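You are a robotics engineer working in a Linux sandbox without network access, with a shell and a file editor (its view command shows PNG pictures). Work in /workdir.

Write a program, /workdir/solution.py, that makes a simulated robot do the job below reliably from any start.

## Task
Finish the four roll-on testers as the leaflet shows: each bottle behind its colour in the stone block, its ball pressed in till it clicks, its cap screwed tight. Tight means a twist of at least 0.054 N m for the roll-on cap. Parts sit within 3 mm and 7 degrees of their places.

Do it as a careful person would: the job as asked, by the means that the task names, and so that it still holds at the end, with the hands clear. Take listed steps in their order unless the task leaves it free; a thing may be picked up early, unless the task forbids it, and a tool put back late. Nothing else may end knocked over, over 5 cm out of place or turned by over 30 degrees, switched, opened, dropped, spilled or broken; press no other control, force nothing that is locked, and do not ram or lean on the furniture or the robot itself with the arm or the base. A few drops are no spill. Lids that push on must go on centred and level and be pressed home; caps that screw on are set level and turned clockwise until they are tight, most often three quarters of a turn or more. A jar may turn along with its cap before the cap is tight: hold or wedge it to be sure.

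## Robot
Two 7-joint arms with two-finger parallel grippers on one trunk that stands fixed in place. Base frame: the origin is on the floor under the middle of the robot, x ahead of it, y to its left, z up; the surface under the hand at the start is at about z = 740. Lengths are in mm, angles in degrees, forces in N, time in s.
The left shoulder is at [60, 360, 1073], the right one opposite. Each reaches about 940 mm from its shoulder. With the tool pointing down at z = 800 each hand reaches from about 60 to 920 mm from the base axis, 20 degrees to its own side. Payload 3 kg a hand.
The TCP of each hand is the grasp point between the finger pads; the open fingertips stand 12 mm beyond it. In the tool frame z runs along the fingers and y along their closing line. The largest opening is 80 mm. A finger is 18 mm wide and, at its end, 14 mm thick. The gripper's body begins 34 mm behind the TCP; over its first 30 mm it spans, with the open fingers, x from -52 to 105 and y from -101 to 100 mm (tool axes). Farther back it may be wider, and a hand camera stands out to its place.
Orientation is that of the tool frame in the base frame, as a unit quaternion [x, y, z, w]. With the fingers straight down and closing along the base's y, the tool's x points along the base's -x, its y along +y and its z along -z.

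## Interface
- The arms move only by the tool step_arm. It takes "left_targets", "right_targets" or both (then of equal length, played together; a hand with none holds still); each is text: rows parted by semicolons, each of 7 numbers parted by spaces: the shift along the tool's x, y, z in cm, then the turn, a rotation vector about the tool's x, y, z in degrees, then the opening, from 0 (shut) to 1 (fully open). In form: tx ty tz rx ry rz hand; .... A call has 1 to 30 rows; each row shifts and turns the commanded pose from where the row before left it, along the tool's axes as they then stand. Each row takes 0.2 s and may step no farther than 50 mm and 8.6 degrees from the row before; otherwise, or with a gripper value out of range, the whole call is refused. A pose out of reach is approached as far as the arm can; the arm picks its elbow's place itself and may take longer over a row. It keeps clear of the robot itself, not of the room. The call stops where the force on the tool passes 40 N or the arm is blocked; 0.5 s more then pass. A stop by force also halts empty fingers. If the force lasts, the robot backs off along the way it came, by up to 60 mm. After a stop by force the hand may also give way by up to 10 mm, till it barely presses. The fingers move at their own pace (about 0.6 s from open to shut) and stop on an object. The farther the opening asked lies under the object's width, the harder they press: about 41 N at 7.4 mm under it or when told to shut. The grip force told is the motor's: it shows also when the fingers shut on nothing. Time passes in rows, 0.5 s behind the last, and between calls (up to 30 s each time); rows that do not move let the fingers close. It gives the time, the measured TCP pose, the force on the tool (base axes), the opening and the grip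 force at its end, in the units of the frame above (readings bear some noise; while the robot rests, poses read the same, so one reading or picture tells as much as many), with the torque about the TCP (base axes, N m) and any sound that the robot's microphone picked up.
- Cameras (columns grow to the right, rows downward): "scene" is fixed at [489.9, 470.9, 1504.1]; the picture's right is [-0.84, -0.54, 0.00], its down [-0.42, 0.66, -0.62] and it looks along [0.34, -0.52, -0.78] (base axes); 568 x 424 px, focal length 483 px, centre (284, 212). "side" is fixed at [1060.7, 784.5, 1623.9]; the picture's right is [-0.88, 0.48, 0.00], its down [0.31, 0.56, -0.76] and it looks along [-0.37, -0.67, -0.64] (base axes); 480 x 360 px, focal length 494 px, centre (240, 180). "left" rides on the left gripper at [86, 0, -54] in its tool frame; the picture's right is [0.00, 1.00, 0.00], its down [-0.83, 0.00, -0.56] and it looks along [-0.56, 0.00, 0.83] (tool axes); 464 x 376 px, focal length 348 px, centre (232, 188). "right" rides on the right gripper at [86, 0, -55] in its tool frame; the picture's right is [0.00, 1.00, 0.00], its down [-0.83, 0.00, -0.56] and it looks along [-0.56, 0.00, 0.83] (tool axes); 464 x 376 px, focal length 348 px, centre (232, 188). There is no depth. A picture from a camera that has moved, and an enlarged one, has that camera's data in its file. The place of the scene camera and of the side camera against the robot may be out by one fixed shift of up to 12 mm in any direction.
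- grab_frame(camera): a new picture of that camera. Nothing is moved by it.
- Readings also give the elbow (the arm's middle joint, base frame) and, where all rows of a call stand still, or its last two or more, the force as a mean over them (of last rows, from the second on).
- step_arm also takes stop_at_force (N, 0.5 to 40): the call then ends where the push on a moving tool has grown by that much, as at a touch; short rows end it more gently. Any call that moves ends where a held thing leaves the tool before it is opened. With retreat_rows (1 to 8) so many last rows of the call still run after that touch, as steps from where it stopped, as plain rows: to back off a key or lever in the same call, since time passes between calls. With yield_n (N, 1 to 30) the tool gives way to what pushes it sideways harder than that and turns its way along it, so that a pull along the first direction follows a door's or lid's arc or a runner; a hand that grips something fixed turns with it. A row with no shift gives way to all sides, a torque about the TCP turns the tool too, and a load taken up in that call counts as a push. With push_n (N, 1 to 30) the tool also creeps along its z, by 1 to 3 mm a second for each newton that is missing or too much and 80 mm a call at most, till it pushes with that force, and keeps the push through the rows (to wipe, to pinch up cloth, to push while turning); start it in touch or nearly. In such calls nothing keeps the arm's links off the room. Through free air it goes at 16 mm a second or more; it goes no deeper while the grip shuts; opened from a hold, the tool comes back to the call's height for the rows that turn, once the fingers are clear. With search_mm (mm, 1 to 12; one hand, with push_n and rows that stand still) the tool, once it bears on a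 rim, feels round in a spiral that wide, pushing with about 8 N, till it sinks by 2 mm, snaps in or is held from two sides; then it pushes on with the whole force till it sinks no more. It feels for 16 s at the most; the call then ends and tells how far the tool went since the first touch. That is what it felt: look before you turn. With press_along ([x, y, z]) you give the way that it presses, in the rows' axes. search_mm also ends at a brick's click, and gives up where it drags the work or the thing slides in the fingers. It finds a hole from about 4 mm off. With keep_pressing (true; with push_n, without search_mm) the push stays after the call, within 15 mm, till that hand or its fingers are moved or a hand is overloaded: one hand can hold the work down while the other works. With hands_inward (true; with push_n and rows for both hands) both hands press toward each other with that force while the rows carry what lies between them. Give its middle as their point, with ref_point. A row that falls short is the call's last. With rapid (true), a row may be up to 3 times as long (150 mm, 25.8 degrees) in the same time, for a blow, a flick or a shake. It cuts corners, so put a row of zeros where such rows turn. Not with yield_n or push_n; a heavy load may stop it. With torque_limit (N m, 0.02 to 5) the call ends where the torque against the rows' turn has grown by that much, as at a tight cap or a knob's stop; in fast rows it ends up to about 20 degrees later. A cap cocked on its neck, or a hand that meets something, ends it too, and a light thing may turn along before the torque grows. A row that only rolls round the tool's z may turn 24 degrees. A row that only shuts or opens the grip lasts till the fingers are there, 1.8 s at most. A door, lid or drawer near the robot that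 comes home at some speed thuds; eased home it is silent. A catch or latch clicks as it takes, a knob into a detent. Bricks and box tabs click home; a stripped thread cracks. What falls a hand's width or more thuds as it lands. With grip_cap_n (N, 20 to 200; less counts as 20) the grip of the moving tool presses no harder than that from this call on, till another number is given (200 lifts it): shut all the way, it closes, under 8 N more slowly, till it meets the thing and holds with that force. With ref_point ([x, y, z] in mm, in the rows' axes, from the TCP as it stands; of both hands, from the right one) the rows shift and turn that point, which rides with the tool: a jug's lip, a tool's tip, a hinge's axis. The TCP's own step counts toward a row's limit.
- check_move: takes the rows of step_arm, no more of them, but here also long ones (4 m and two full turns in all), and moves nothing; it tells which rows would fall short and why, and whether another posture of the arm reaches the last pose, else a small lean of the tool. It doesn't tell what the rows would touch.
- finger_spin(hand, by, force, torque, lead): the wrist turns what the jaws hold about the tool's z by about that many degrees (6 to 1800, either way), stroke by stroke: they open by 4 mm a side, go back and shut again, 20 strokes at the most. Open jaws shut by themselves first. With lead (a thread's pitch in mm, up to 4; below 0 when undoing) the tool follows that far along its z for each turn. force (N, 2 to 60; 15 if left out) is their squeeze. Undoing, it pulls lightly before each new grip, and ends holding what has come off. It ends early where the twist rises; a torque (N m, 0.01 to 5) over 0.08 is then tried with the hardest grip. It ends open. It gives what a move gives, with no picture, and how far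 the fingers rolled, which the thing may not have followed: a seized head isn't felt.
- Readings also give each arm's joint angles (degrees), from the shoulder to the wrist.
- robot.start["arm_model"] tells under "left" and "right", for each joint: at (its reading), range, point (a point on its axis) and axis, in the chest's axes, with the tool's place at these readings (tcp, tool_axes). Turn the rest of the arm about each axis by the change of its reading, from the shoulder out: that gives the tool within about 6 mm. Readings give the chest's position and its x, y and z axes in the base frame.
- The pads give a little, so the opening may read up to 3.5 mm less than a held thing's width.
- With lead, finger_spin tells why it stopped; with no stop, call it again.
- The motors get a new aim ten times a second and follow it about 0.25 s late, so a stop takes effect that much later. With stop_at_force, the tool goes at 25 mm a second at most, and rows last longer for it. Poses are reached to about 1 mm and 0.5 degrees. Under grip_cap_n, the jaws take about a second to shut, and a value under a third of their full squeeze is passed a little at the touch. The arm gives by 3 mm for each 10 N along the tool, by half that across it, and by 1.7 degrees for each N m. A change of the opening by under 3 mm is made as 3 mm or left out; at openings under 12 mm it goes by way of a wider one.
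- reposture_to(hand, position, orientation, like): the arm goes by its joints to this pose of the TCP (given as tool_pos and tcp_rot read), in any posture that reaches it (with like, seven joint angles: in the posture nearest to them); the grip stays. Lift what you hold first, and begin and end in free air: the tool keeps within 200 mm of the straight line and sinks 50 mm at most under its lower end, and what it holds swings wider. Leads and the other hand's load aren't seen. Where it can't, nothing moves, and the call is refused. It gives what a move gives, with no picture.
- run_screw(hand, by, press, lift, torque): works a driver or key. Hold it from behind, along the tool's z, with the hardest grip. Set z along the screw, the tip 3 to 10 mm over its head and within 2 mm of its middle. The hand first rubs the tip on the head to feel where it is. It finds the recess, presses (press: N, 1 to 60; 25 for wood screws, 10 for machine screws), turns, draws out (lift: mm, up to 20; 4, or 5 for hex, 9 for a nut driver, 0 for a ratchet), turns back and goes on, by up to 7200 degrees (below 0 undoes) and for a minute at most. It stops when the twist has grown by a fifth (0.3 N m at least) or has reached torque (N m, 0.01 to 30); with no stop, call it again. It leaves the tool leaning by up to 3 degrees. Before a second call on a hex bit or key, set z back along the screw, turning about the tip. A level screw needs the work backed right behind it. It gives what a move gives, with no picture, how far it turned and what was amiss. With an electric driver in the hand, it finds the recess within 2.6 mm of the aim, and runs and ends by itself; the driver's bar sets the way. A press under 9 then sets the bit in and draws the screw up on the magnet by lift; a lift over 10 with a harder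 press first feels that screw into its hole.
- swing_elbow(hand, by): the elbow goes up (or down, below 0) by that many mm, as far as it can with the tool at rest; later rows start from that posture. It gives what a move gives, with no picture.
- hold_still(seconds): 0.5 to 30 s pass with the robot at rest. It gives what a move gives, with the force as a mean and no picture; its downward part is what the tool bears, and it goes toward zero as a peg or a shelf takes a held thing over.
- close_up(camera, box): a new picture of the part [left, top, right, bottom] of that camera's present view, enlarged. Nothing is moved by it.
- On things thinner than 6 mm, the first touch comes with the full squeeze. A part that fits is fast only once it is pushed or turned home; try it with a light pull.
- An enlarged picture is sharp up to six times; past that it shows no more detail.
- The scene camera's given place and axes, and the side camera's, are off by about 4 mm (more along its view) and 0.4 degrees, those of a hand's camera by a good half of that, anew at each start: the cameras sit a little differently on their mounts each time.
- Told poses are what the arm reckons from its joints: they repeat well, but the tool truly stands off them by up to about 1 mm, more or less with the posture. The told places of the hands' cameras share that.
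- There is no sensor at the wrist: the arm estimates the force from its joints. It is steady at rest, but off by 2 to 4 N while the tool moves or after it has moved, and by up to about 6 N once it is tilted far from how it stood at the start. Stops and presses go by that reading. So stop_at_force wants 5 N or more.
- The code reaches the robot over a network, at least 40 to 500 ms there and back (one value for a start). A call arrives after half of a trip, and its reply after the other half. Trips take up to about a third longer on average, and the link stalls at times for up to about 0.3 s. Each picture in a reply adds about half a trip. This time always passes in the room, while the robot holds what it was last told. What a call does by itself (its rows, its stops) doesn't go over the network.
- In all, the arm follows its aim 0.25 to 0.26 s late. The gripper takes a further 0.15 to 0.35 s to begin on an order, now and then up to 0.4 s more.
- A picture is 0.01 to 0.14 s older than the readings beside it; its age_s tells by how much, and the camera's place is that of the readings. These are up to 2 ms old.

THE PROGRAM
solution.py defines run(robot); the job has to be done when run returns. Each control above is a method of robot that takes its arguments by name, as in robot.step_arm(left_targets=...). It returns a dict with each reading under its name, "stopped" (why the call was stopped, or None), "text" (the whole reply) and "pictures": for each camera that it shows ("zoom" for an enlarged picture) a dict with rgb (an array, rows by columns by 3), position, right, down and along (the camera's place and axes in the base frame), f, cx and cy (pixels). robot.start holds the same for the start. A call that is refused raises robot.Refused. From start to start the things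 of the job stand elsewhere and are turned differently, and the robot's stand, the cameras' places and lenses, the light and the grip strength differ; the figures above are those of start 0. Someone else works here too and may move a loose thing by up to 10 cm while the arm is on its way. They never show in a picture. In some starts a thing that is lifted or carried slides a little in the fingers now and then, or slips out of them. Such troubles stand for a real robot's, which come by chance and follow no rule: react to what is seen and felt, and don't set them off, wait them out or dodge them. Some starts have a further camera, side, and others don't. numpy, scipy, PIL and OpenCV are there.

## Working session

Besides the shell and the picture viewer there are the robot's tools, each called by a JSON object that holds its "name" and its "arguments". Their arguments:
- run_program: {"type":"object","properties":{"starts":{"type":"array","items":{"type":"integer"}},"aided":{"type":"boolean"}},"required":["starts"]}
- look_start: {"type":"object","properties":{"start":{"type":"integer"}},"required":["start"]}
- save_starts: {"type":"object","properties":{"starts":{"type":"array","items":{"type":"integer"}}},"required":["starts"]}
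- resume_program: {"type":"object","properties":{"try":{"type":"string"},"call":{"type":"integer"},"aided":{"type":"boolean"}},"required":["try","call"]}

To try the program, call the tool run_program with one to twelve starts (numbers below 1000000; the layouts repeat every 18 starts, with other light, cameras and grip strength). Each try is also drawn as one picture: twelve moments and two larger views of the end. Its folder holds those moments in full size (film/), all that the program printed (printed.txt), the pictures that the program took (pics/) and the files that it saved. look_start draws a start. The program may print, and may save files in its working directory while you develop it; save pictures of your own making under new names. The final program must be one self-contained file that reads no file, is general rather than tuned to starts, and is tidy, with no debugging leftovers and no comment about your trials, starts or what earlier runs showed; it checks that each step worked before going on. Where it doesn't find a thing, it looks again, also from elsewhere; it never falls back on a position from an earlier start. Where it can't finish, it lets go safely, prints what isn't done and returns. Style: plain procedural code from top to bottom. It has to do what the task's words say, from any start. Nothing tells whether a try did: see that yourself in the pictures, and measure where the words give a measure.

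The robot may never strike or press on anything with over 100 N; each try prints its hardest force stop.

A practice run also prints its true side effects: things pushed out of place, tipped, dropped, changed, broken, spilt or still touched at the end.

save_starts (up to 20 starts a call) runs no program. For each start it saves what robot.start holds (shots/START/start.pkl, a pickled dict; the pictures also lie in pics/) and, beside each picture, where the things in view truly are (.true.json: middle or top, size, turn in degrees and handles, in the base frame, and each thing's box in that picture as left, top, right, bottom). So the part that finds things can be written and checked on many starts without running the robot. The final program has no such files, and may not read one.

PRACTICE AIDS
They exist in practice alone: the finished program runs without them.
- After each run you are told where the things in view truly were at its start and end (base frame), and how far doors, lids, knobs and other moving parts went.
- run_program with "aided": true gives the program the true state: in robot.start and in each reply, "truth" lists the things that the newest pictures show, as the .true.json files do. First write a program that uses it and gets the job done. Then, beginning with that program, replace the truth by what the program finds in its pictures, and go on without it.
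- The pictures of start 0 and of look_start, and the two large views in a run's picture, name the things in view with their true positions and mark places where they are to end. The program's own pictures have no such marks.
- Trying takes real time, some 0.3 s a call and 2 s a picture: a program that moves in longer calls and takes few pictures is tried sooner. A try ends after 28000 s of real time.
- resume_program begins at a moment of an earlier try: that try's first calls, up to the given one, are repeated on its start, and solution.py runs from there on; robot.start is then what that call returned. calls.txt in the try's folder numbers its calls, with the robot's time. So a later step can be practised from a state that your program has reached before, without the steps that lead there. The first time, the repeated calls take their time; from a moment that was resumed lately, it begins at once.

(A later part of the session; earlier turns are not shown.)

```bash
cd /workdir && wc -l src/*.py && cat src/10_head.py src/20_motion.py
```

```text
   88 src/10_head.py
  279 src/20_motion.py
  394 src/30_vision.py
  111 src/40_survey.py
  212 src/50_plan.py
  397 src/60_skills.py
   33 src/70_run.py
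 1514 total
"""Finishes four roll-on testers: bottles into the stone block, balls pressed in, caps screwed tight.

Lengths are in mm, angles in degrees, forces in N. A pose is (x, y, z, yaw, tilt) in the base frame.
A part's pose gives its middle; its tilt is 0 when it stands and 90 or -90 when it lies.
A tool's pose gives its TCP; its tilt is 0 when the fingers point straight down, and the tilt turns it
about the fingers' closing line.
"""
import cv2
import numpy as np
from scipy.optimize import least_squares
from scipy.spatial.transform import Rotation

HANDS = ("left", "right")
SIDE = {"left": 1, "right": -1}
UP = np.array([0, 0, 1, 0, 0])
FINGERS_DOWN = np.diag([-1.0, 1.0, -1.0])

# The block's and the holder's poses give the middles of their tops, the leaflet's that of its front foot.
COLOURS = ("purple", "green", "orange", "pink")
BLOCK_SIZE = (192, 68, 28)
HOLES = np.array([[x, 10, 0] for x in (-69, -23, 23, 69)], float)
HOLE_RADIUS, HOLE_DEPTH = 10.3, 18
PATCH_Y, PATCH_SIZE = -19.5, (37.5, 20)
HOLDER_SIZE = (176, 40, 22)
SOCKETS = np.array([[x, 0, 0] for x in (-67.5, -22.5, 22.5, 67.5)], float)
LEAFLET_WIDTH, LEAFLET_DEPTH, LEAFLET_HEIGHT, LEAFLET_SLOPE = 420, 193, 265, 1.88

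# Each part is round. pieces: its convex pieces, as (height over its middle, radius);
# grip: the height of the TCP over its middle; seat: the height of its middle over the block when it is home.
PARTS = {
    "bottle": dict(length=70, radius=10, grip=14, seat=17, bands=[(-19.1, 10.1), (18.6, 10.1)],
                   pieces=[[(-35, 9.7), (-34, 10.2), (19.2, 10.2), (23.6, 7.5)], [(23.6, 7.5), (27, 7.9), (32, 7.9), (35, 7.2)]]),
    "ball": dict(length=22, radius=7, grip=11.3, seat=55.5, bands=[],
                 pieces=[[(-3, 7.25), (6, 7.25), (9.4, 5), (11, 2)], [(-11, 5), (-3, 5.4)]]),
    "cap": dict(length=29, radius=10.5, grip=10.5, seat=56, bands=[],
                pieces=[[(-14.5, 10.45), (13.7, 10.45), (14.6, 9.5)]]),
}
STEM = 8
THREAD_TURN, THREAD_RISE = 720, 6
AREA = ((330, 960), (-520, 470))


class Trouble(Exception):
    """A step did not go as it should."""


def turn_of(pose):
    """Rotation matrices of one pose or of an array of poses."""
    pose = np.asarray(pose, float)
    yaw, tilt = np.radians(pose[..., 3]), np.radians(pose[..., 4])
    cy, sy, ct, st = np.cos(yaw), np.sin(yaw), np.cos(tilt), np.sin(tilt)
    rows = [cy * ct, -sy, -cy * st, sy * ct, cy, -sy * st, st, 0 * st, ct]
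    return np.stack(rows, -1).reshape(*pose.shape[:-1], 3, 3)


def to_base(pose, points):
    """Points given in the frame of a pose (or of each of many poses), in the base frame."""
    pose = np.asarray(pose, float)
    return np.atleast_2d(points) @ np.swapaxes(turn_of(pose), -1, -2) + pose[..., None, :3]


def to_frame(pose, points):
    return (points - pose[:3]) @ turn_of(pose)


def lies(part):
    return abs(abs(part["pose"][4]) - 90) < 45


def wrap(angle):
    return (angle + 180) % 360 - 180


def bearing(vector):
    return np.degrees(np.arctan2(vector[..., 1], vector[..., 0]))


def elevation(vector):
    return np.degrees(np.arctan2(vector[..., 2], np.hypot(vector[..., 0], vector[..., 1])))


def apart(one, other):
    """Distance as seen from above."""
    return np.hypot(one[..., 0] - other[..., 0], one[..., 1] - other[..., 1])


def grid(*axes):
    return np.stack(np.meshgrid(*axes, indexing="ij"), -1).reshape(-1, len(axes)).astype(float)
# ---------------------------------------------------------------- moving the arms

def make_rig(robot):
    start = robot.start
    chest, axes = np.array(start["chest position"]), np.array(start["chest axes"])
    return dict(robot=robot, reply=start,
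                shoulder={hand: chest + start["arm_model"][hand]["point"][0] @ axes for hand in HANDS},
                opening={hand: 80.0 for hand in HANDS},
                mount={hand: np.zeros(6) for hand in HANDS},
                tint={hand: None for hand in HANDS},
                load={hand: None for hand in HANDS},
                clicked=False, shunned=[])


def reading(rig, hand, name):
    return np.array(rig["reply"][f"{hand}_{name}"])


def tool_pose(rig, hand):
    """The measured pose, with the yaw counted the way the wrist has wound."""
    position = reading(rig, hand, "tool_pos")
    turn = Rotation.from_quat(reading(rig, hand, "tcp_rot")).as_matrix() @ FINGERS_DOWN
    wound = bearing(position - rig["shoulder"][hand]) + SIDE[hand] * reading(rig, hand, "joint angles")[6]
    yaw = wound + wrap(np.degrees(np.arctan2(-turn[0, 1], turn[1, 1])) - wound)
    return np.array([*position, yaw, np.degrees(np.arctan2(turn[2, 0], turn[2, 2]))])


def between(start, poses, step, turn):
    """Poses from start through the given ones, at most step and turn from each other."""
    path = []
    for pose in poses:
        gap = pose - start
        count = int(np.ceil(max(np.linalg.norm(gap[:3]) / step, np.hypot(*gap[3:]) / turn, 1)))
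        path += [start + gap * (k + 1) / count for k in range(count)]
        start = pose


def rows_along(rig, hand, path):
    """The rows that take the tool from where it stands along a path."""
    position = reading(rig, hand, "tool_pos")
    facing = Rotation.from_quat(reading(rig, hand, "tcp_rot")).as_matrix()
    rows = []
    for pose in path:
        turn = turn_of(pose) @ FINGERS_DOWN
        rows.append([*(pose[:3] - position) @ facing / 10,
                     *Rotation.from_matrix(facing.T @ turn).as_rotvec(degrees=True)])
        position, facing = pose[:3], turn
    return rows


def as_targets(rig, hand, rows):
    opening = rig["opening"][hand] / 80
    return {f"{hand}_targets": ";".join(" ".join(f"{value:.4f}" for value in (*row, opening)) for row in rows)}


def play(rig, hand, rows, **options):
    """Plays rows; gives the reason if they were stopped."""
    for first in range(0, len(rows), 30):
        rig["reply"] = rig["robot"].step_arm(**as_targets(rig, hand, rows[first:first + 30]), **options)
        rig["clicked"] |= bool(rig["reply"].get("heard"))
        if rig["reply"]["stopped"]:
            break
    return rig["reply"]["stopped"]


def still(count):
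    return [[0] * 6] * count


def move(rig, hand, poses, step=45, tolerance=0.8):
    """Goes through the poses in free air and makes sure of the last one."""
    for _ in range(3):
        path = between(tool_pose(rig, hand), poses, step, 8)
        stopped = play(rig, hand, rows_along(rig, hand, path) + still(1))
        if stopped:
            raise Trouble(f"the {hand} arm was stopped: {stopped}")
        miss = tool_pose(rig, hand) - poses[-1]
        off, turned = np.linalg.norm(miss[:3]), np.hypot(*miss[3:])
        if off < tolerance and turned < tolerance:
            return
        if off > 20 or turned > 6:
            break
        poses = poses[-1:]
    if off > 2.5 or turned > 2:
        raise Trouble(f"the {hand} arm fell short by {off:.0f} mm and {turned:.0f} degrees")


def rows_up(rig, hand, rise, step):
    """Rows that go straight up (or down, below 0), whatever small error the pose has."""
    count = int(np.ceil(abs(rise) / step))
    upward = Rotation.from_quat(reading(rig, hand, "tcp_rot")).inv().apply([0, 0, rise / count / 10])
    return [[*upward, 0, 0, 0]] * count


def set_opening(rig, hand, opening):
    """Opens or shuts the fingers; gives the opening that they reach."""
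    rig["opening"][hand] = float(opening)
    play(rig, hand, still(3))
    return reading(rig, hand, "opening")


def can_reach(rig, hand, poses):
    start = tool_pose(rig, hand)
    for step, turn in ((100, 20), (200, 40), (400, 80)):
        path = between(start, poses, step, turn)
        if len(path) <= 30:
            break
    try:
        verdict = rig["robot"].check_move(**as_targets(rig, hand, rows_along(rig, hand, path)))
    except rig["robot"].Refused:
        return False
    return not verdict.get(f"{hand} hand would fall short")


# ---------------------------------------------------------------- keeping clear of things

def box_points(xs, ys, zs, spacing):
    """Points on the faces of a box."""
    axes = [np.linspace(low, high, int(np.ceil((high - low) / spacing)) + 1) for low, high in (xs, ys, zs)]
    points = grid(*axes)
    return points[((points == points.min(0)) | (points == points.max(0))).any(1)]


FAR = 40.0
PARKED = (420, 350, 320, -45, 0)
CAMERA = np.array([86, 0, -54])
WRIST = box_points((-1, 1), (-1, 1), (-1, 1), 0.5)
WRIST *= 65 / np.linalg.norm(WRIST, axis=1, keepdims=True)


def hand_points(opening):
    """Points on the fingers, and on the rest of the hand with its camera and wrist, in the tool frame."""
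    finger = np.vstack([box_points((-9, 9), (0, 14), (-9, 12), 6), box_points((-10, 10), (0, 20), (-22, -14), 7),
                        box_points((-10, 10), (0, 26), (-34, -26), 7)]) + [0, opening / 2, 0]
    rest = [box_points((-22, 22), (-101, 101), (-50, -34), 11), box_points((-32, 32), (-101, 101), (-115, -60), 22),
            box_points((-52, -28), (-15, 15), (-85, -47), 12), box_points((72, 114), (-18, 18), (-90, -48), 11),
            box_points((40, 72), (-8, 8), (-115, -80), 16), box_points((-55, 55), (-95, 95), (-160, -120), 28),
            box_points((-50, 50), (-50, 50), (-260, -180), 33)]
    return np.vstack([finger, finger * [1, -1, 1]]), np.vstack(rest)


def ring_points(rings, count):
    angles = np.linspace(0, 2 * np.pi, count, endpoint=False)
    return np.array([[r * np.cos(a), r * np.sin(a), s] for s, r in rings for a in angles])


def prism(pose, half_x, half_y, radius, top, slope=0.0):
    """An obstacle: a rounded rectangle on the table, raised to a top that may rise along its y."""
    return dict(pose=np.array([*pose[:2], 0, pose[3], 0]), half=(half_x, half_y), radius=radius, top=top, slope=slope)


def part_prism(part):
    length, radius, pose = PARTS[part["kind"]]["length"], PARTS[part["kind"]]["radius"], part["pose"]
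    if abs(abs(pose[4]) - 90) > 45:
        return prism(pose, 0, 0, radius, pose[2] + length / 2)
    return prism(pose, length / 2, radius, 0, pose[2] + radius)


def obstacles(world, but=()):
    """All that stands on the table, without the parts in but. What lies beside the searched area counts as taken."""
    found = [part_prism(part) for part in world["loose"] + fitted_parts(world)
             if not any(apart(part["pose"], other["pose"]) < 6 for other in but)]
    for name, size in (("block", BLOCK_SIZE), ("holder", HOLDER_SIZE)):
        if world[name] is not None:
            found.append(prism(world[name], size[0] / 2, size[1] / 2, 0, world[name][2]))
    found += [prism([650, limit + np.sign(limit) * 100, 0, 0], 400, 100, 0, world["table"] + 110) for limit in AREA[1]]
    if world["leaflet"] is not None:
        middle = [*to_base(world["leaflet"], [0, LEAFLET_DEPTH / 2, 0])[0], *world["leaflet"][3:]]
        found.append(prism(middle, LEAFLET_WIDTH / 2, LEAFLET_DEPTH / 2, 0, world["table"] + LEAFLET_HEIGHT,
                           LEAFLET_SLOPE))
    return found


def distance_to(thing, table, points):
    """For each set of points, the least distance to an obstacle, as far as FAR."""
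    low, high = points.min((0, 1)), points.max((0, 1))
    span = np.hypot(*thing["half"]) + thing["radius"] + FAR
    if thing["top"] + FAR < low[2] or apart(np.clip(thing["pose"][:3], low, high), thing["pose"]) > span:
        return np.full(len(points), FAR)
    local = to_frame(thing["pose"], points)
    beside = np.hypot(*[np.maximum(np.abs(local[..., k]) - thing["half"][k], 0) for k in (0, 1)]) - thing["radius"]
    above = local[..., 2] - thing["top"]
    if thing["slope"]:
        face = table + thing["slope"] * (local[..., 1] + thing["half"][1])
        above = np.maximum(above, (local[..., 2] - face) / np.hypot(1, thing["slope"]))
    return np.minimum(np.hypot(np.maximum(beside, 0), np.maximum(above, 0)).min(1), FAR)


def clearances(rig, hand, world, poses, opening, but=(), load=None):
    """How far the hand, with what it holds, stays from the table and each obstacle (columns) at each pose (rows)."""
    poses = np.atleast_2d(poses)
    fingers, rest = [to_base(poses, points @ FINGERS_DOWN) for points in hand_points(opening)]
    rest = np.concatenate([rest, wrist_point(rig, hand, poses)[:, None] + WRIST], 1)
    if load is not None:
        rest = np.concatenate([rest, to_base(held_pose(poses, load), ring_points(sum(PARTS[load["kind"]]["pieces"], []), 12))], 1)
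    gaps = [np.minimum(distance_to(thing, world["table"], fingers), distance_to(thing, world["table"], rest) * 0.7)
            for thing in obstacles(world, but)]
    return np.column_stack(gaps + [(rest[..., 2].min(1) - world["table"]) * 0.7])


def wrist_point(rig, hand, poses):
    """Where the forearm ends: behind the tool, and off its axis toward the shoulder."""
    axis = turn_of(poses)[..., 2]
    behind = poses[..., :3] + 207 * axis
    inward = rig["shoulder"][hand] - behind
    inward -= axis * (inward * axis).sum(-1, keepdims=True)
    return behind + 88 * inward / np.linalg.norm(inward, axis=-1, keepdims=True)


def slack(rig, hand, poses):
    """How far each pose lies inside the arm's reach and the wrist's winding; below 0, it lies outside."""
    stretch = np.linalg.norm(wrist_point(rig, hand, poses) - rig["shoulder"][hand], axis=-1)
    wound = SIDE[hand] * (poses[..., 3] - bearing(poses[..., :3] - rig["shoulder"][hand]))
    return np.minimum(np.minimum(715 - stretch, stretch - 280), 3 * np.minimum(105 - wound, wound + 195))


def route(rig, hand, world, start, end, load=None):
    """Poses that lead from start to end: up, across over all that is in the way, and down."""
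    for level in np.arange(world["table"] + 110, world["table"] + 420, 20):
        corners = [pose + UP * max(level - pose[2], 0) for pose in (start, end)]
        across = between(corners[0], corners, 15, 8)
        opening = 20 if load else max(rig["opening"][hand], 40)
        if clearances(rig, hand, world, across, opening, load=load).min() > 12:
            break
    return [pose for pose, before in zip(corners + [end], [start] + corners) if np.abs(pose - before).max() > 0.01] or [end]


def straighten(rig, hand, world):
    """Brings the elbow back over the arm where it has wandered sideways, toward a wall perhaps."""
    like, here = reading(rig, hand, "joint angles"), tool_pose(rig, hand)
    if -5 < like[2] < 40 or abs(here[4]) > 25 or rig["load"][hand] is not None:
        return
    if here[2] < world["table"] + 190:
        move(rig, hand, [here + UP * (world["table"] + 200 - here[2])], tolerance=5)
    like = reading(rig, hand, "joint angles")
    like[[0, 2]] += 1.5 * (like[2] - 15) * np.array([1, -1])
    try:
        rig["reply"] = rig["robot"].reposture_to(hand=hand, position=rig["reply"][f"{hand}_tool_pos"],
                                                 orientation=rig["reply"][f"{hand}_tcp_rot"], like=like.tolist())
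    except rig["robot"].Refused:
        rig["reply"] = rig["robot"].swing_elbow(hand=hand, by=100)


def travel(rig, hand, world, pose, tolerance=0.8):
    straighten(rig, hand, world)
    move(rig, hand, route(rig, hand, world, tool_pose(rig, hand), pose, rig["load"][hand]), tolerance=tolerance)


def mirrored(hand, world, pose):
    """A pose given for the left hand and over the table, for either hand."""
    return np.array(pose, float) * [1, SIDE[hand], 1, SIDE[hand], 1] + UP * world["table"]


def park(rig, hand, world):
    pose = mirrored(hand, world, PARKED)
    if np.abs(tool_pose(rig, hand) - pose).max() > 10:
        travel(rig, hand, world, pose, tolerance=5)


def other(hand):
    return HANDS[1 - HANDS.index(hand)]


def held_pose(tool, load):
    """The pose of a held part. A load keeps the part's middle and tilt as seen from the tool's pose."""
    tool = np.asarray(tool, float)
    middle = to_base(tool, load["offset"])[..., 0, :]
    return np.concatenate([middle, tool[..., 3:] + [0, load["tilt"]]], -1)


def seat_pose(world, slot, kind):
    """Where a part sits when it is home."""
    return np.array([*to_base(world["block"], HOLES[slot] + [0, 0, PARTS[kind]["seat"]])[0], 0, 0])


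def fitted_parts(world):
    return [dict(kind=kind, colour=COLOURS[slot], pose=seat_pose(world, slot, kind) + UP * rise)
            for slot, stack in enumerate(world["stacks"]) for kind, rise in stack.items()]
```

```bash
cd /workdir && cat src/30_vision.py
```

```text
# ---------------------------------------------------------------- pictures

# Looks of surfaces, as (brightness, red over green, green over blue) in logarithms and against the table's wood:
# the usual values, and their spread.
LOOKS = [("wood", (0, 0, 0), (0.35, 0.05, 0.06)),
         ("wood", (0.3, -0.07, -0.09), (0.3, 0.05, 0.05)),
         ("wood", (-0.6, -0.03, -0.04), (0.3, 0.05, 0.06)),
         ("holder", (0.6, 0.01, 0.15), (0.3, 0.07, 0.07)),
         ("pale", (0.85, -0.23, -0.19), (0.4, 0.06, 0.08)),
         ("dark", (-1.5, -0.15, -0.24), (0.5, 0.16, 0.1)),
         ("dark", (-0.45, -0.27, -0.28), (0.45, 0.07, 0.09)),
         ("purple", (0.2, 0.15, -1.0), (0.6, 0.16, 0.2)),
         ("green", (0, -0.85, 0.42), (0.6, 0.18, 0.2)),
         ("orange", (0.4, 0.35, 0.65), (0.45, 0.22, 0.22)),
         ("pink", (0.7, 0.14, -0.43), (0.45, 0.17, 0.09))]
SURFACES = tuple(dict.fromkeys(name for name, _, _ in LOOKS))


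def smoothed(rgb):
    return cv2.GaussianBlur(rgb.astype(np.float32), (0, 0), 0.7)


def look_of(rgb):
    red, green, blue = np.moveaxis(np.log(smoothed(rgb) + 8), 2, 0)
    return np.dstack([(red + green + blue) / 3, red - green, green - blue])


def wood_tint(pictures):
    """The tint that most of the pictures' area has."""
    tints = np.vstack([look_of(picture["rgb"])[::3, ::3, 1:].reshape(-1, 2) for picture in pictures])
    tints = tints[(tints > 0.03).all(1)]
    tint = np.median(tints, 0)
    for _ in range(5):
        tint = np.median(tints[(np.abs(tints - tint) < 0.08).all(1)], 0)
    return tint


def surfaces_in(rgb, tint):
    """For each pixel, how likely each surface is."""
    look = look_of(rgb)
    wood = (np.abs(look[..., 1:] - tint) < (0.08, 0.08)).all(2).astype(np.float32)
    usual = np.array([np.median(look[..., 0][wood > 0]) if wood.sum() > 500 else look[..., 0].mean(), *tint])
    small = cv2.resize(np.dstack([look * wood[..., None], wood]), None, fx=0.125, fy=0.125, interpolation=cv2.INTER_AREA)
    near = cv2.resize(cv2.GaussianBlur(small, (0, 0), 4), wood.shape[::-1])
    look -= (near[..., :3] + 0.05 * usual) / (near[..., 3:] + 0.05)
    odds = np.zeros((*wood.shape, len(SURFACES)), np.float32)
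    for name, middle, spread in LOOKS:
        off = (((look - np.float32(middle)) / np.float32(spread)) ** 2).sum(2)
        odds[..., SURFACES.index(name)] += (1 + off / 6) ** -5 / np.prod(spread) ** 0.5
    return odds / odds.sum(2, keepdims=True)


def mounted(view, mount):
    """The view, its camera shifted and turned on its mount by these amounts."""
    position, axes = view["told"]
    return dict(view, position=position + mount[:3] @ axes,
                axes=Rotation.from_rotvec(mount[3:], degrees=True).as_matrix() @ axes)


def project(view, points):
    seen = (points - view["position"]) @ view["axes"].T
    return view["centre"] + view["focal"] * seen[..., :2] / np.maximum(seen[..., 2:], 1)


def cover(mask, view, points, margin=0):
    """Blanks out the part of a mask that the hull of the points takes up."""
    hull = cv2.convexHull(np.clip(project(view, points), -5000, 5000).astype(np.int32))
    cv2.fillConvexPoly(mask, hull, 0)
    if margin:
        cv2.polylines(mask, [hull], True, 0, 2 * margin)


def make_view(picture, mount, tint, tool, opening):
    """A picture with its camera, its surfaces and a mask of what the fingers leave in sight."""
    left, _, right = np.linalg.svd([picture["right"], picture["down"], picture["along"]])
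    view = mounted(dict(told=(np.array(picture["position"]), left @ right), focal=picture["f"],
                        centre=np.array([picture["cx"], picture["cy"]]), rgb=smoothed(picture["rgb"])), mount)
    if tint is not None:
        view["surfaces"] = surfaces_in(picture["rgb"], tint)
    view["open"] = np.ones(picture["rgb"].shape[:2], np.uint8)
    view["open"][[0, -1]] = view["open"][:, [0, -1]] = 0
    for finger in np.split(hand_points(opening)[0], 2):
        cover(view["open"], view, to_base(tool, finger @ FINGERS_DOWN), round(view["focal"] / 100))
    return view


def pixels_of(view, points):
    """Row and column of each point, held inside the picture."""
    place = project(view, points)
    height, width = view["open"].shape
    return np.clip(place[..., 1], 0, height - 1).astype(int), np.clip(place[..., 0], 0, width - 1).astype(int)


def body_points(thing):
    """The corners of a thing's convex pieces in its own frame."""
    if thing["kind"] in PARTS:
        return [ring_points(piece, 36) for piece in PARTS[thing["kind"]]["pieces"]]
    if thing["kind"] == "leaflet":
        return [np.array([[x, y, z] for x in (-LEAFLET_WIDTH / 2, LEAFLET_WIDTH / 2) for y, z in
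                          ((0, 0), (LEAFLET_DEPTH, 0), (LEAFLET_HEIGHT / LEAFLET_SLOPE, LEAFLET_HEIGHT))])]
    if thing["kind"] == "patches":
        return [grid((-88, 88), (PATCH_Y - 11, PATCH_Y + 11), (0,))]
    size = BLOCK_SIZE if thing["kind"] == "block" else HOLDER_SIZE
    return [grid((-0.5, 0.5), (-0.5, 0.5), (-1, 0)) * size]


def without(views, things, margin=1):
    """The views with these things blanked out."""
    views = [dict(view, open=view["open"].copy()) for view in views]
    for view in views:
        for thing in things:
            for piece in body_points(thing):
                cover(view["open"], view, to_base(thing["pose"], piece), margin)
    return views


# ---------------------------------------------------------------- matching patterns of surfaces

def pattern(*groups):
    """Groups of (points, surfaces, weight): a weight over 0 asks for these surfaces there, one below 0 for others.

    The first group has to show at least in part."""
    return [(np.array(points, float), [SURFACES.index(name) for name in names], weight)
            for points, names, weight in groups]


def facing(heights, radius, angles):
    """Points on a round part's side, at angles from the camera's direction. See round_axes for the five numbers."""
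    return [[radius * np.cos(a), radius * np.sin(a), s, 0, 0] for s in heights for a in np.radians(angles)]


def flanks(heights, radius):
    return facing(heights, radius, (-90, 90))


def rim(height, radius, margin):
    """Points round the outline of a round part's end, a margin outside it."""
    end = np.sign(height)
    return [[0, (radius + margin) * np.sin(a), height, end * radius * np.cos(a), end * margin * np.cos(a)]
            for a in np.radians((-55, -20, 20, 55))]


def round_axes(view, poses):
    """For each pose: toward the camera, across, along the axis, and the axis as the camera sees it, foreshortened
    like an end's face and at full length. Also the sine of the angle under which the axis is seen."""
    axis, sight = turn_of(poses)[..., 2], view["position"] - poses[:, :3] + 1e-3
    sight /= np.linalg.norm(sight, axis=1, keepdims=True)
    across = np.cross(axis, sight)
    sine = np.linalg.norm(across, axis=1, keepdims=True)
    across /= sine
    upward = np.cross(sight, across)
    return np.stack([np.cross(across, axis), across, axis, upward * np.sqrt(1.0001 - sine ** 2), upward], 1), sine[:, 0]


def bottle_groups(colour):
    label = facing((-15, -5, 5, 14), 10, (-62, -30, 0, 30, 62))
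    return [(label, (colour,), 0.2), (label, (colour, "pale"), 0.35),
            (facing((-31, -25), 10, (-50, 0, 50)), ("dark",), 0.2),
            (facing((23, 28), 7.7, (-50, 0, 50)) + rim(34, 7.5, -3), ("dark",), 0.3),
            (flanks((-10, 0, 10), 13.5), (colour,), -0.25),
            (flanks((-28,), 14) + flanks((32,), 12) + rim(-35, 10, 3.5) + rim(35, 7.5, 3.5), ("dark",), -0.4)]


def leaflet_face(xs, rises):
    return [[x, rise / LEAFLET_SLOPE, rise] for x in xs for rise in rises]


PATTERNS = {
    "cap": pattern((flanks((-10, 0, 10), 8) + flanks((-8, 8), 2) + rim(-14.5, 10.4, -2.5) + rim(14.5, 10, -2.5), ("dark",), 1),
                   (flanks((-12, 0, 12), 13) + rim(-14.5, 10.4, 2.5) + rim(14.5, 10, 2.5), ("dark",), -0.8)),
    "ball": pattern((flanks((0, 4), 4.5) + flanks((2,), 1) + rim(-3, 6.9, -2.5) + rim(8, 6, -2.5), ("pale",), 1),
                    (flanks((0, 5), 9.5) + rim(-11, 5.4, 2.5) + rim(9, 6, 2.5), ("pale",), -0.8)),
    "block": pattern((grid((-91, -46, 0, 46, 91), (-4, 14, 29), (0,)), ("pale",), 0.32),
                     *[(hole * [1, 0, 0] + grid((-15, 0, 15), (PATCH_Y - 6, PATCH_Y + 6), (0,)), (colour,), 0.17)
                       for hole, colour in zip(HOLES, COLOURS)]),
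    "holder": pattern((grid((-84, -45, 0, 45, 84), (-16, 0, 16), (0,)), ("holder", "orange"), 1),
                      (grid((-60, 0, 60), (-26, 26), (0,)), ("holder",), -0.25),
                      (grid((-93, 93), (-10, 10), (0,)), ("holder",), -0.25),
                      (SOCKETS + [0, 0, 2], ("holder", "orange"), -0.15)),
    "leaflet": pattern((leaflet_face(np.linspace(-203, 203, 12), (6, 14)), ("pale",), 0.6),
                       (leaflet_face((-203, 203), (30, 60, 90, 120)), ("pale",), 0.4),
                       (grid(np.linspace(-203, 203, 12), (-7,), (0,)), ("pale",), -0.6),
                       (leaflet_face((-218, 218), (6, 20, 40)), ("pale",), -0.4)),
    "ball on bottle": pattern((flanks((0, 4), 4.5) + flanks((2,), 1) + rim(8, 6, -2.5), ("pale",), 0.6),
                              (facing((-7, -11), 7.7, (-40, 0, 40)), ("dark",), 0.4)),
    "cap on bottle": pattern((flanks((-8, 0, 8), 8) + flanks((-4, 4), 2), ("dark",), 0.8),
                             (rim(14.5, 10, -2.5), ("dark",), 0.2), (flanks((0, 10), 13), ("dark",), -0.4)),
    **{colour + " in block": pattern(*bottle_groups(colour)[:2], (bottle_groups(colour)[3][0], ("dark",), 0.45))
       for colour in COLOURS},
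    "leaflet foot": pattern(([[0, 12, 12]], ("pale",), 1), ([[0, -16, -6]], ("pale",), -1)),
    **{colour + " spot": pattern((grid((-8, 0, 8), (-8, 0, 8), (3,)), (colour,), 1)) for colour in COLOURS},
    **{colour: pattern(*bottle_groups(colour)) for colour in COLOURS}}


def match(views, name, poses):
    """How well a pattern shows at each pose: about 1 at best, 0 or less where it is out of sight."""
    shown, seen = np.zeros((2, len(PATTERNS[name]), len(poses)))
    for view in views:
        axes, worth = np.swapaxes(turn_of(poses), 1, 2), 1
        if PATTERNS[name][0][0].shape[1] == 5:
            axes, sine = round_axes(view, poses)
            worth = 1 if name in PARTS else np.minimum(2 * sine, 1) ** 2
        for k, (points, surfaces, _) in enumerate(PATTERNS[name]):
            rows, columns = pixels_of(view, points @ axes + poses[:, None, :3])
            visible = view["open"][rows, columns]
            shown[k] += worth * (visible * sum(view["surfaces"][rows, columns, s] for s in surfaces)).mean(1)
            seen[k] += worth * visible.mean(1)
    weights = np.array([weight for _, _, weight in PATTERNS[name]])
    shares = (shown + 0.05 * (weights < 0)[:, None]) / (seen + 0.1)
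    return weights @ shares * np.minimum(shares[0] / 0.15, 1)


def best_match(views, name, poses, step, turn):
    """The best of the poses, bettered in ever smaller steps, and its score."""
    if not len(poses):
        return None, -1
    scores = np.concatenate([match(views, name, some) for some in np.array_split(poses, len(poses) // 4000 + 1)])
    pose = poses[scores.argmax()]
    moves = grid((-1, -0.5, 0, 0.5, 1), (-1, -0.5, 0, 0.5, 1), (0,), (-1, -0.5, 0, 0.5, 1), (0,))
    for scale in (1, 0.7, 0.5):
        poses = pose + moves * [step, step, 0, turn, 0] * scale
        scores = match(views, name, poses)
        weights = np.exp((scores - scores.max()) / 0.02)
        pose = weights @ poses / weights.sum()
    return pose, scores.max()


# ---------------------------------------------------------------- fitting outlines to edges

def round_outline(view, part, floor):
    """Points on a round part's outline and bands, in its own frame, with their directions along it."""
    pieces = [piece for piece in body_points(part) if to_base(part["pose"], piece)[:, 2].max() > floor + 2]
    pixels = [project(view, to_base(part["pose"], piece)).astype(np.float32) for piece in pieces]
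    hulls = [cv2.convexHull(seen, returnPoints=False)[:, 0] for seen in pixels]
    points, ways = [], []
    for k, (piece, seen, hull) in enumerate(zip(pieces, pixels, hulls)):
        loop = np.append(hull, hull[0])
        run = np.append(0, np.cumsum(np.linalg.norm(np.diff(seen[loop], axis=0), axis=1)))
        for length in np.linspace(0, run[-1], 100 if k == 0 else 50, endpoint=False):
            side = np.searchsorted(run, length, "right") - 1
            share = (length - run[side]) / (run[side + 1] - run[side])
            spot = tuple(map(float, seen[loop[side]] * (1 - share) + seen[loop[side + 1]] * share))
            if all(cv2.pointPolygonTest(pixels[j][hulls[j]], spot, True) < -1 for j in range(len(pieces)) if j != k):
                ways.append(piece[loop[side + 1]] - piece[loop[side]])
                points.append(piece[loop[side]] + share * ways[-1])
    toward = np.radians(bearing(to_frame(part["pose"], view["position"])))
    for height, radius in PARTS[part["kind"]]["bands"]:
        for angle in toward + np.linspace(-1, 1, 11):
            points.append([radius * np.cos(angle), radius * np.sin(angle), height])
            ways.append([-np.sin(angle), np.cos(angle), 0])
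    return np.array(points), np.array(ways)


def block_outline():
    """Points on the borders of the block's patches and holes, with their directions along them."""
    marks = []
    for hole in HOLES:
        for sign in (-1, 1):
            marks += [[hole[0] + a * PATCH_SIZE[0], PATCH_Y + sign * PATCH_SIZE[1] / 2, 0, 1, 0, 0]
                      for a in np.linspace(-0.4, 0.4, 8)]
            marks += [[hole[0] + sign * PATCH_SIZE[0] / 2, PATCH_Y + a * PATCH_SIZE[1], 0, 0, 1, 0]
                      for a in np.linspace(-0.35, 0.35, 6)]
        marks += [[*hole[:2] + HOLE_RADIUS * np.array([np.cos(a), np.sin(a)]), -0.7, -np.sin(a), np.cos(a), 0]
                  for a in np.linspace(0, 2 * np.pi, 20, endpoint=False)]
    return np.hsplit(np.array(marks), 2)


def visible_outline(view, thing, floor):
    """The outline's points that are in sight and over the floor, their pixels, and its directions there."""
    points, ways = block_outline() if thing["kind"] == "block" else round_outline(view, thing, floor)
    placed = to_base(thing["pose"], points)
    keep = (view["open"][pixels_of(view, placed)] > 0) & (placed[:, 2] > floor)
    if keep.sum() < 12:
        raise Trouble(f"the {thing['kind']} is out of sight")
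    points, ways = points[keep], ways[keep] / np.linalg.norm(ways[keep], axis=1, keepdims=True)
    pixels = project(view, placed[keep])
    along = project(view, to_base(thing["pose"], points + 0.05 * ways)) - pixels
    return points, pixels, along / np.linalg.norm(along, axis=1, keepdims=True)


def edge_scores(view, thing, poses, floor):
    """How strongly the thing's outline is drawn in the picture at each of these poses near its own."""
    points, _, along = visible_outline(view, thing, floor)
    blur = 0.4 * view["focal"] / np.linalg.norm(thing["pose"][:3] - view["position"])
    soft = cv2.GaussianBlur(view["rgb"], (0, 0), blur)
    down, right = np.gradient(soft, axis=(0, 1)) / (soft.mean(2, keepdims=True) + 20) * (blur + 1)
    rows, columns = pixels_of(view, to_base(poses, points))
    across = np.linalg.norm(right[rows, columns] * along[:, 1:] - down[rows, columns] * along[:, :1], axis=2)
    lengthwise = np.linalg.norm(right[rows, columns] * along[:, :1] + down[rows, columns] * along[:, 1:], axis=2)
    return (np.tanh(np.maximum(across - lengthwise, 0) / 0.25) * view["open"][rows, columns]).mean(1)


def find_edges(view, thing, reach, floor):
    """The edges in the picture within reach (mm) of the thing's outline."""
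    points, pixels, along = visible_outline(view, thing, floor)
    normals = along[:, ::-1] * [1, -1]
    per_mm = view["focal"] / np.linalg.norm(thing["pose"][:3] - view["position"])
    pitch = max(0.5, per_mm / 12)
    count = int(max(reach * per_mm, 1.5) / pitch) + 3
    steps = np.arange(-count, count + 1) * pitch
    spots = pixels[:, None] + normals[:, None] * steps[:, None] - 0.5
    profile = sum(cv2.remap(view["rgb"], (spots + k * 2 * pitch * along[:, None]).astype(np.float32), None,
                            cv2.INTER_LINEAR, borderMode=cv2.BORDER_REPLICATE) for k in (-1, 0, 1)) / 3
    slope = np.linalg.norm(profile[:, 4:] - profile[:, :-4], axis=2) / (profile.mean((1, 2))[:, None] + 20)
    before, here, after = slope[:, :-2], slope[:, 1:-1], slope[:, 2:]
    steps = steps[3:-3]
    peaks = (here > before) * (here >= after) * np.minimum(here, 0.4 + 0.3 * here) * (1 - 0.5 * (steps / steps[-1]) ** 2)
    best = np.arange(len(points)), peaks.argmax(1)
    shift = steps[best[1]] + pitch * 0.5 * (before - after)[best] / np.minimum((before - 2 * here + after)[best], -1e-6)
    weights = np.clip((here[best] - 0.05) / 0.25, 0, 1) * (peaks[best] > 0)
    return dict(points=points, pixels=pixels + normals * (shift * (weights > 0))[:, None], normals=normals,
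                weights=weights, per_mm=per_mm)


def misfit(view, pose, edges):
    """How far (mm) the outline at a pose lies off the edges."""
    return ((project(view, to_base(pose, edges["points"])) - edges["pixels"]) * edges["normals"]).sum(1) / edges["per_mm"]


def fit(view, thing, spread, reaches=(2.5, 1.5, 0.8), floor=0, expected=None):
    """The pose that lays the thing's outline on the edges, and the share of the outline that lies on one.

    spread: how far each number of the pose is likely to be from the expected one."""
    pose, spread = thing["pose"], np.maximum(spread, 1e-3)
    expected = pose if expected is None else expected
    for reach in reaches:
        edges = find_edges(view, dict(thing, pose=pose), reach, floor)
        for _ in range(4):
            off = misfit(view, pose, edges)
            weights = edges["weights"] / (1 + (3 * off / reach) ** 2) / 0.5
            slopes = np.column_stack([misfit(view, pose + 0.01 * move, edges) - off for move in np.eye(5)]) / 0.01
            pose = pose - np.linalg.lstsq(np.vstack([slopes * weights[:, None], np.diag(1 / spread)]),
                                          np.append(off * weights, (pose - expected) / spread), rcond=None)[0]
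    off = misfit(view, pose, edges)
    return pose, np.mean((edges["weights"] > 0.2) * np.exp(-(off / 0.45) ** 2)), edges


def locate(view, part, name, span, floor=0):
    """Looks for a part within span of its place; gives its pose and how well it shows there, from 0 to 1."""
    shifts = np.arange(-span, span + 0.1, 1)
    best = (part["pose"], 0)
    turns = np.arange(-180, 180, 12) if part["kind"] == "ball" else np.arange(-21, 22, 7)
    for turn in turns if lies(part) else (0,):
        middle = part["pose"] + [0, 0, 0, turn, 0]
        poses = middle + grid(shifts, shifts, (0,), (0,), (0,))
        looks = match([view], name, poses)
        scores = edge_scores(view, dict(part, pose=middle), poses, floor) + 0.4 * looks
        if scores.max() > best[1] and looks[scores.argmax()] > 0.1:
            best = (poses[scores.argmax()], scores.max())
    if not best[1]:
        return best
    return fit(view, dict(part, pose=best[0]), (2, 2, 0.15, 8 * lies(part), 0), (1.5, 1, 0.7), floor)[:2]


def fit_mount(views, block):
    """The camera's shift and turn on its mount, and the block's pose, that agree with all views of the block."""
    sightings = []
    for view in views:
        rough, score = best_match([view], "block", block + grid((-6, 0, 6), (-6, 0, 6), (-4, 0, 4), (0,), (0,)), 4, 2)
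        if score > 0.5:
            _, quality, edges = fit(view, dict(kind="block", pose=rough), (5, 5, 5, 3, 1))
            if quality > 0.45:
                sightings.append((view, edges))
    if sum(edges["per_mm"] > 1.4 for _, edges in sightings) < 3:
        raise Trouble("the block was not seen well enough to set up the camera")
    guess, spread = np.append(block[:4], np.zeros(6)), np.array([8, 8, 2, 5, 2.5, 2.5, 2.5, 0.3, 0.3, 0.3])

    def errors(values):
        offs = [misfit(mounted(view, values[4:]), [*values[:4], 0], edges) * edges["weights"]
                * edges["per_mm"] / len(edges["weights"]) ** 0.5 * 3 for view, edges in sightings]
        return np.concatenate(offs + [(values - guess) / spread * 0.5])

    values = least_squares(errors, guess, x_scale=spread).x
    return values[4:], np.append(values[:4], 0)


def rib_run(view, pose):
    """How far a cap's ribs run on into its upper end and into its lower end, each from 0 to 1.

    They stop short of the closed end."""
    angles = np.radians(bearing(to_frame(pose, view["position"])) + np.arange(-55, 55.1, 1))

    def ribs(heights):
        points = np.stack(np.broadcast_arrays(10.3 * np.cos(angles), 10.3 * np.sin(angles), heights[:, None]), -1)
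        spots = (project(view, to_base(pose, points)) - 0.5).astype(np.float32)
        shade = cv2.remap(view["rgb"], spots, None, cv2.INTER_LINEAR, borderMode=cv2.BORDER_REPLICATE).mean((0, 2))
        shade = np.log(shade + 20)[None]
        return (cv2.GaussianBlur(shade, (0, 0), 1.2) - cv2.GaussianBlur(shade, (0, 0), 6))[0]

    runs = []
    for end in (1, -1):
        within, outer = ribs(end * np.linspace(9, 11, 20)), ribs(end * np.linspace(12.5, 13.6, 12))
        runs.append(1 - np.sum((outer - within) ** 2) / (np.sum(outer ** 2 + within ** 2) + 1e-3))
    return runs
```

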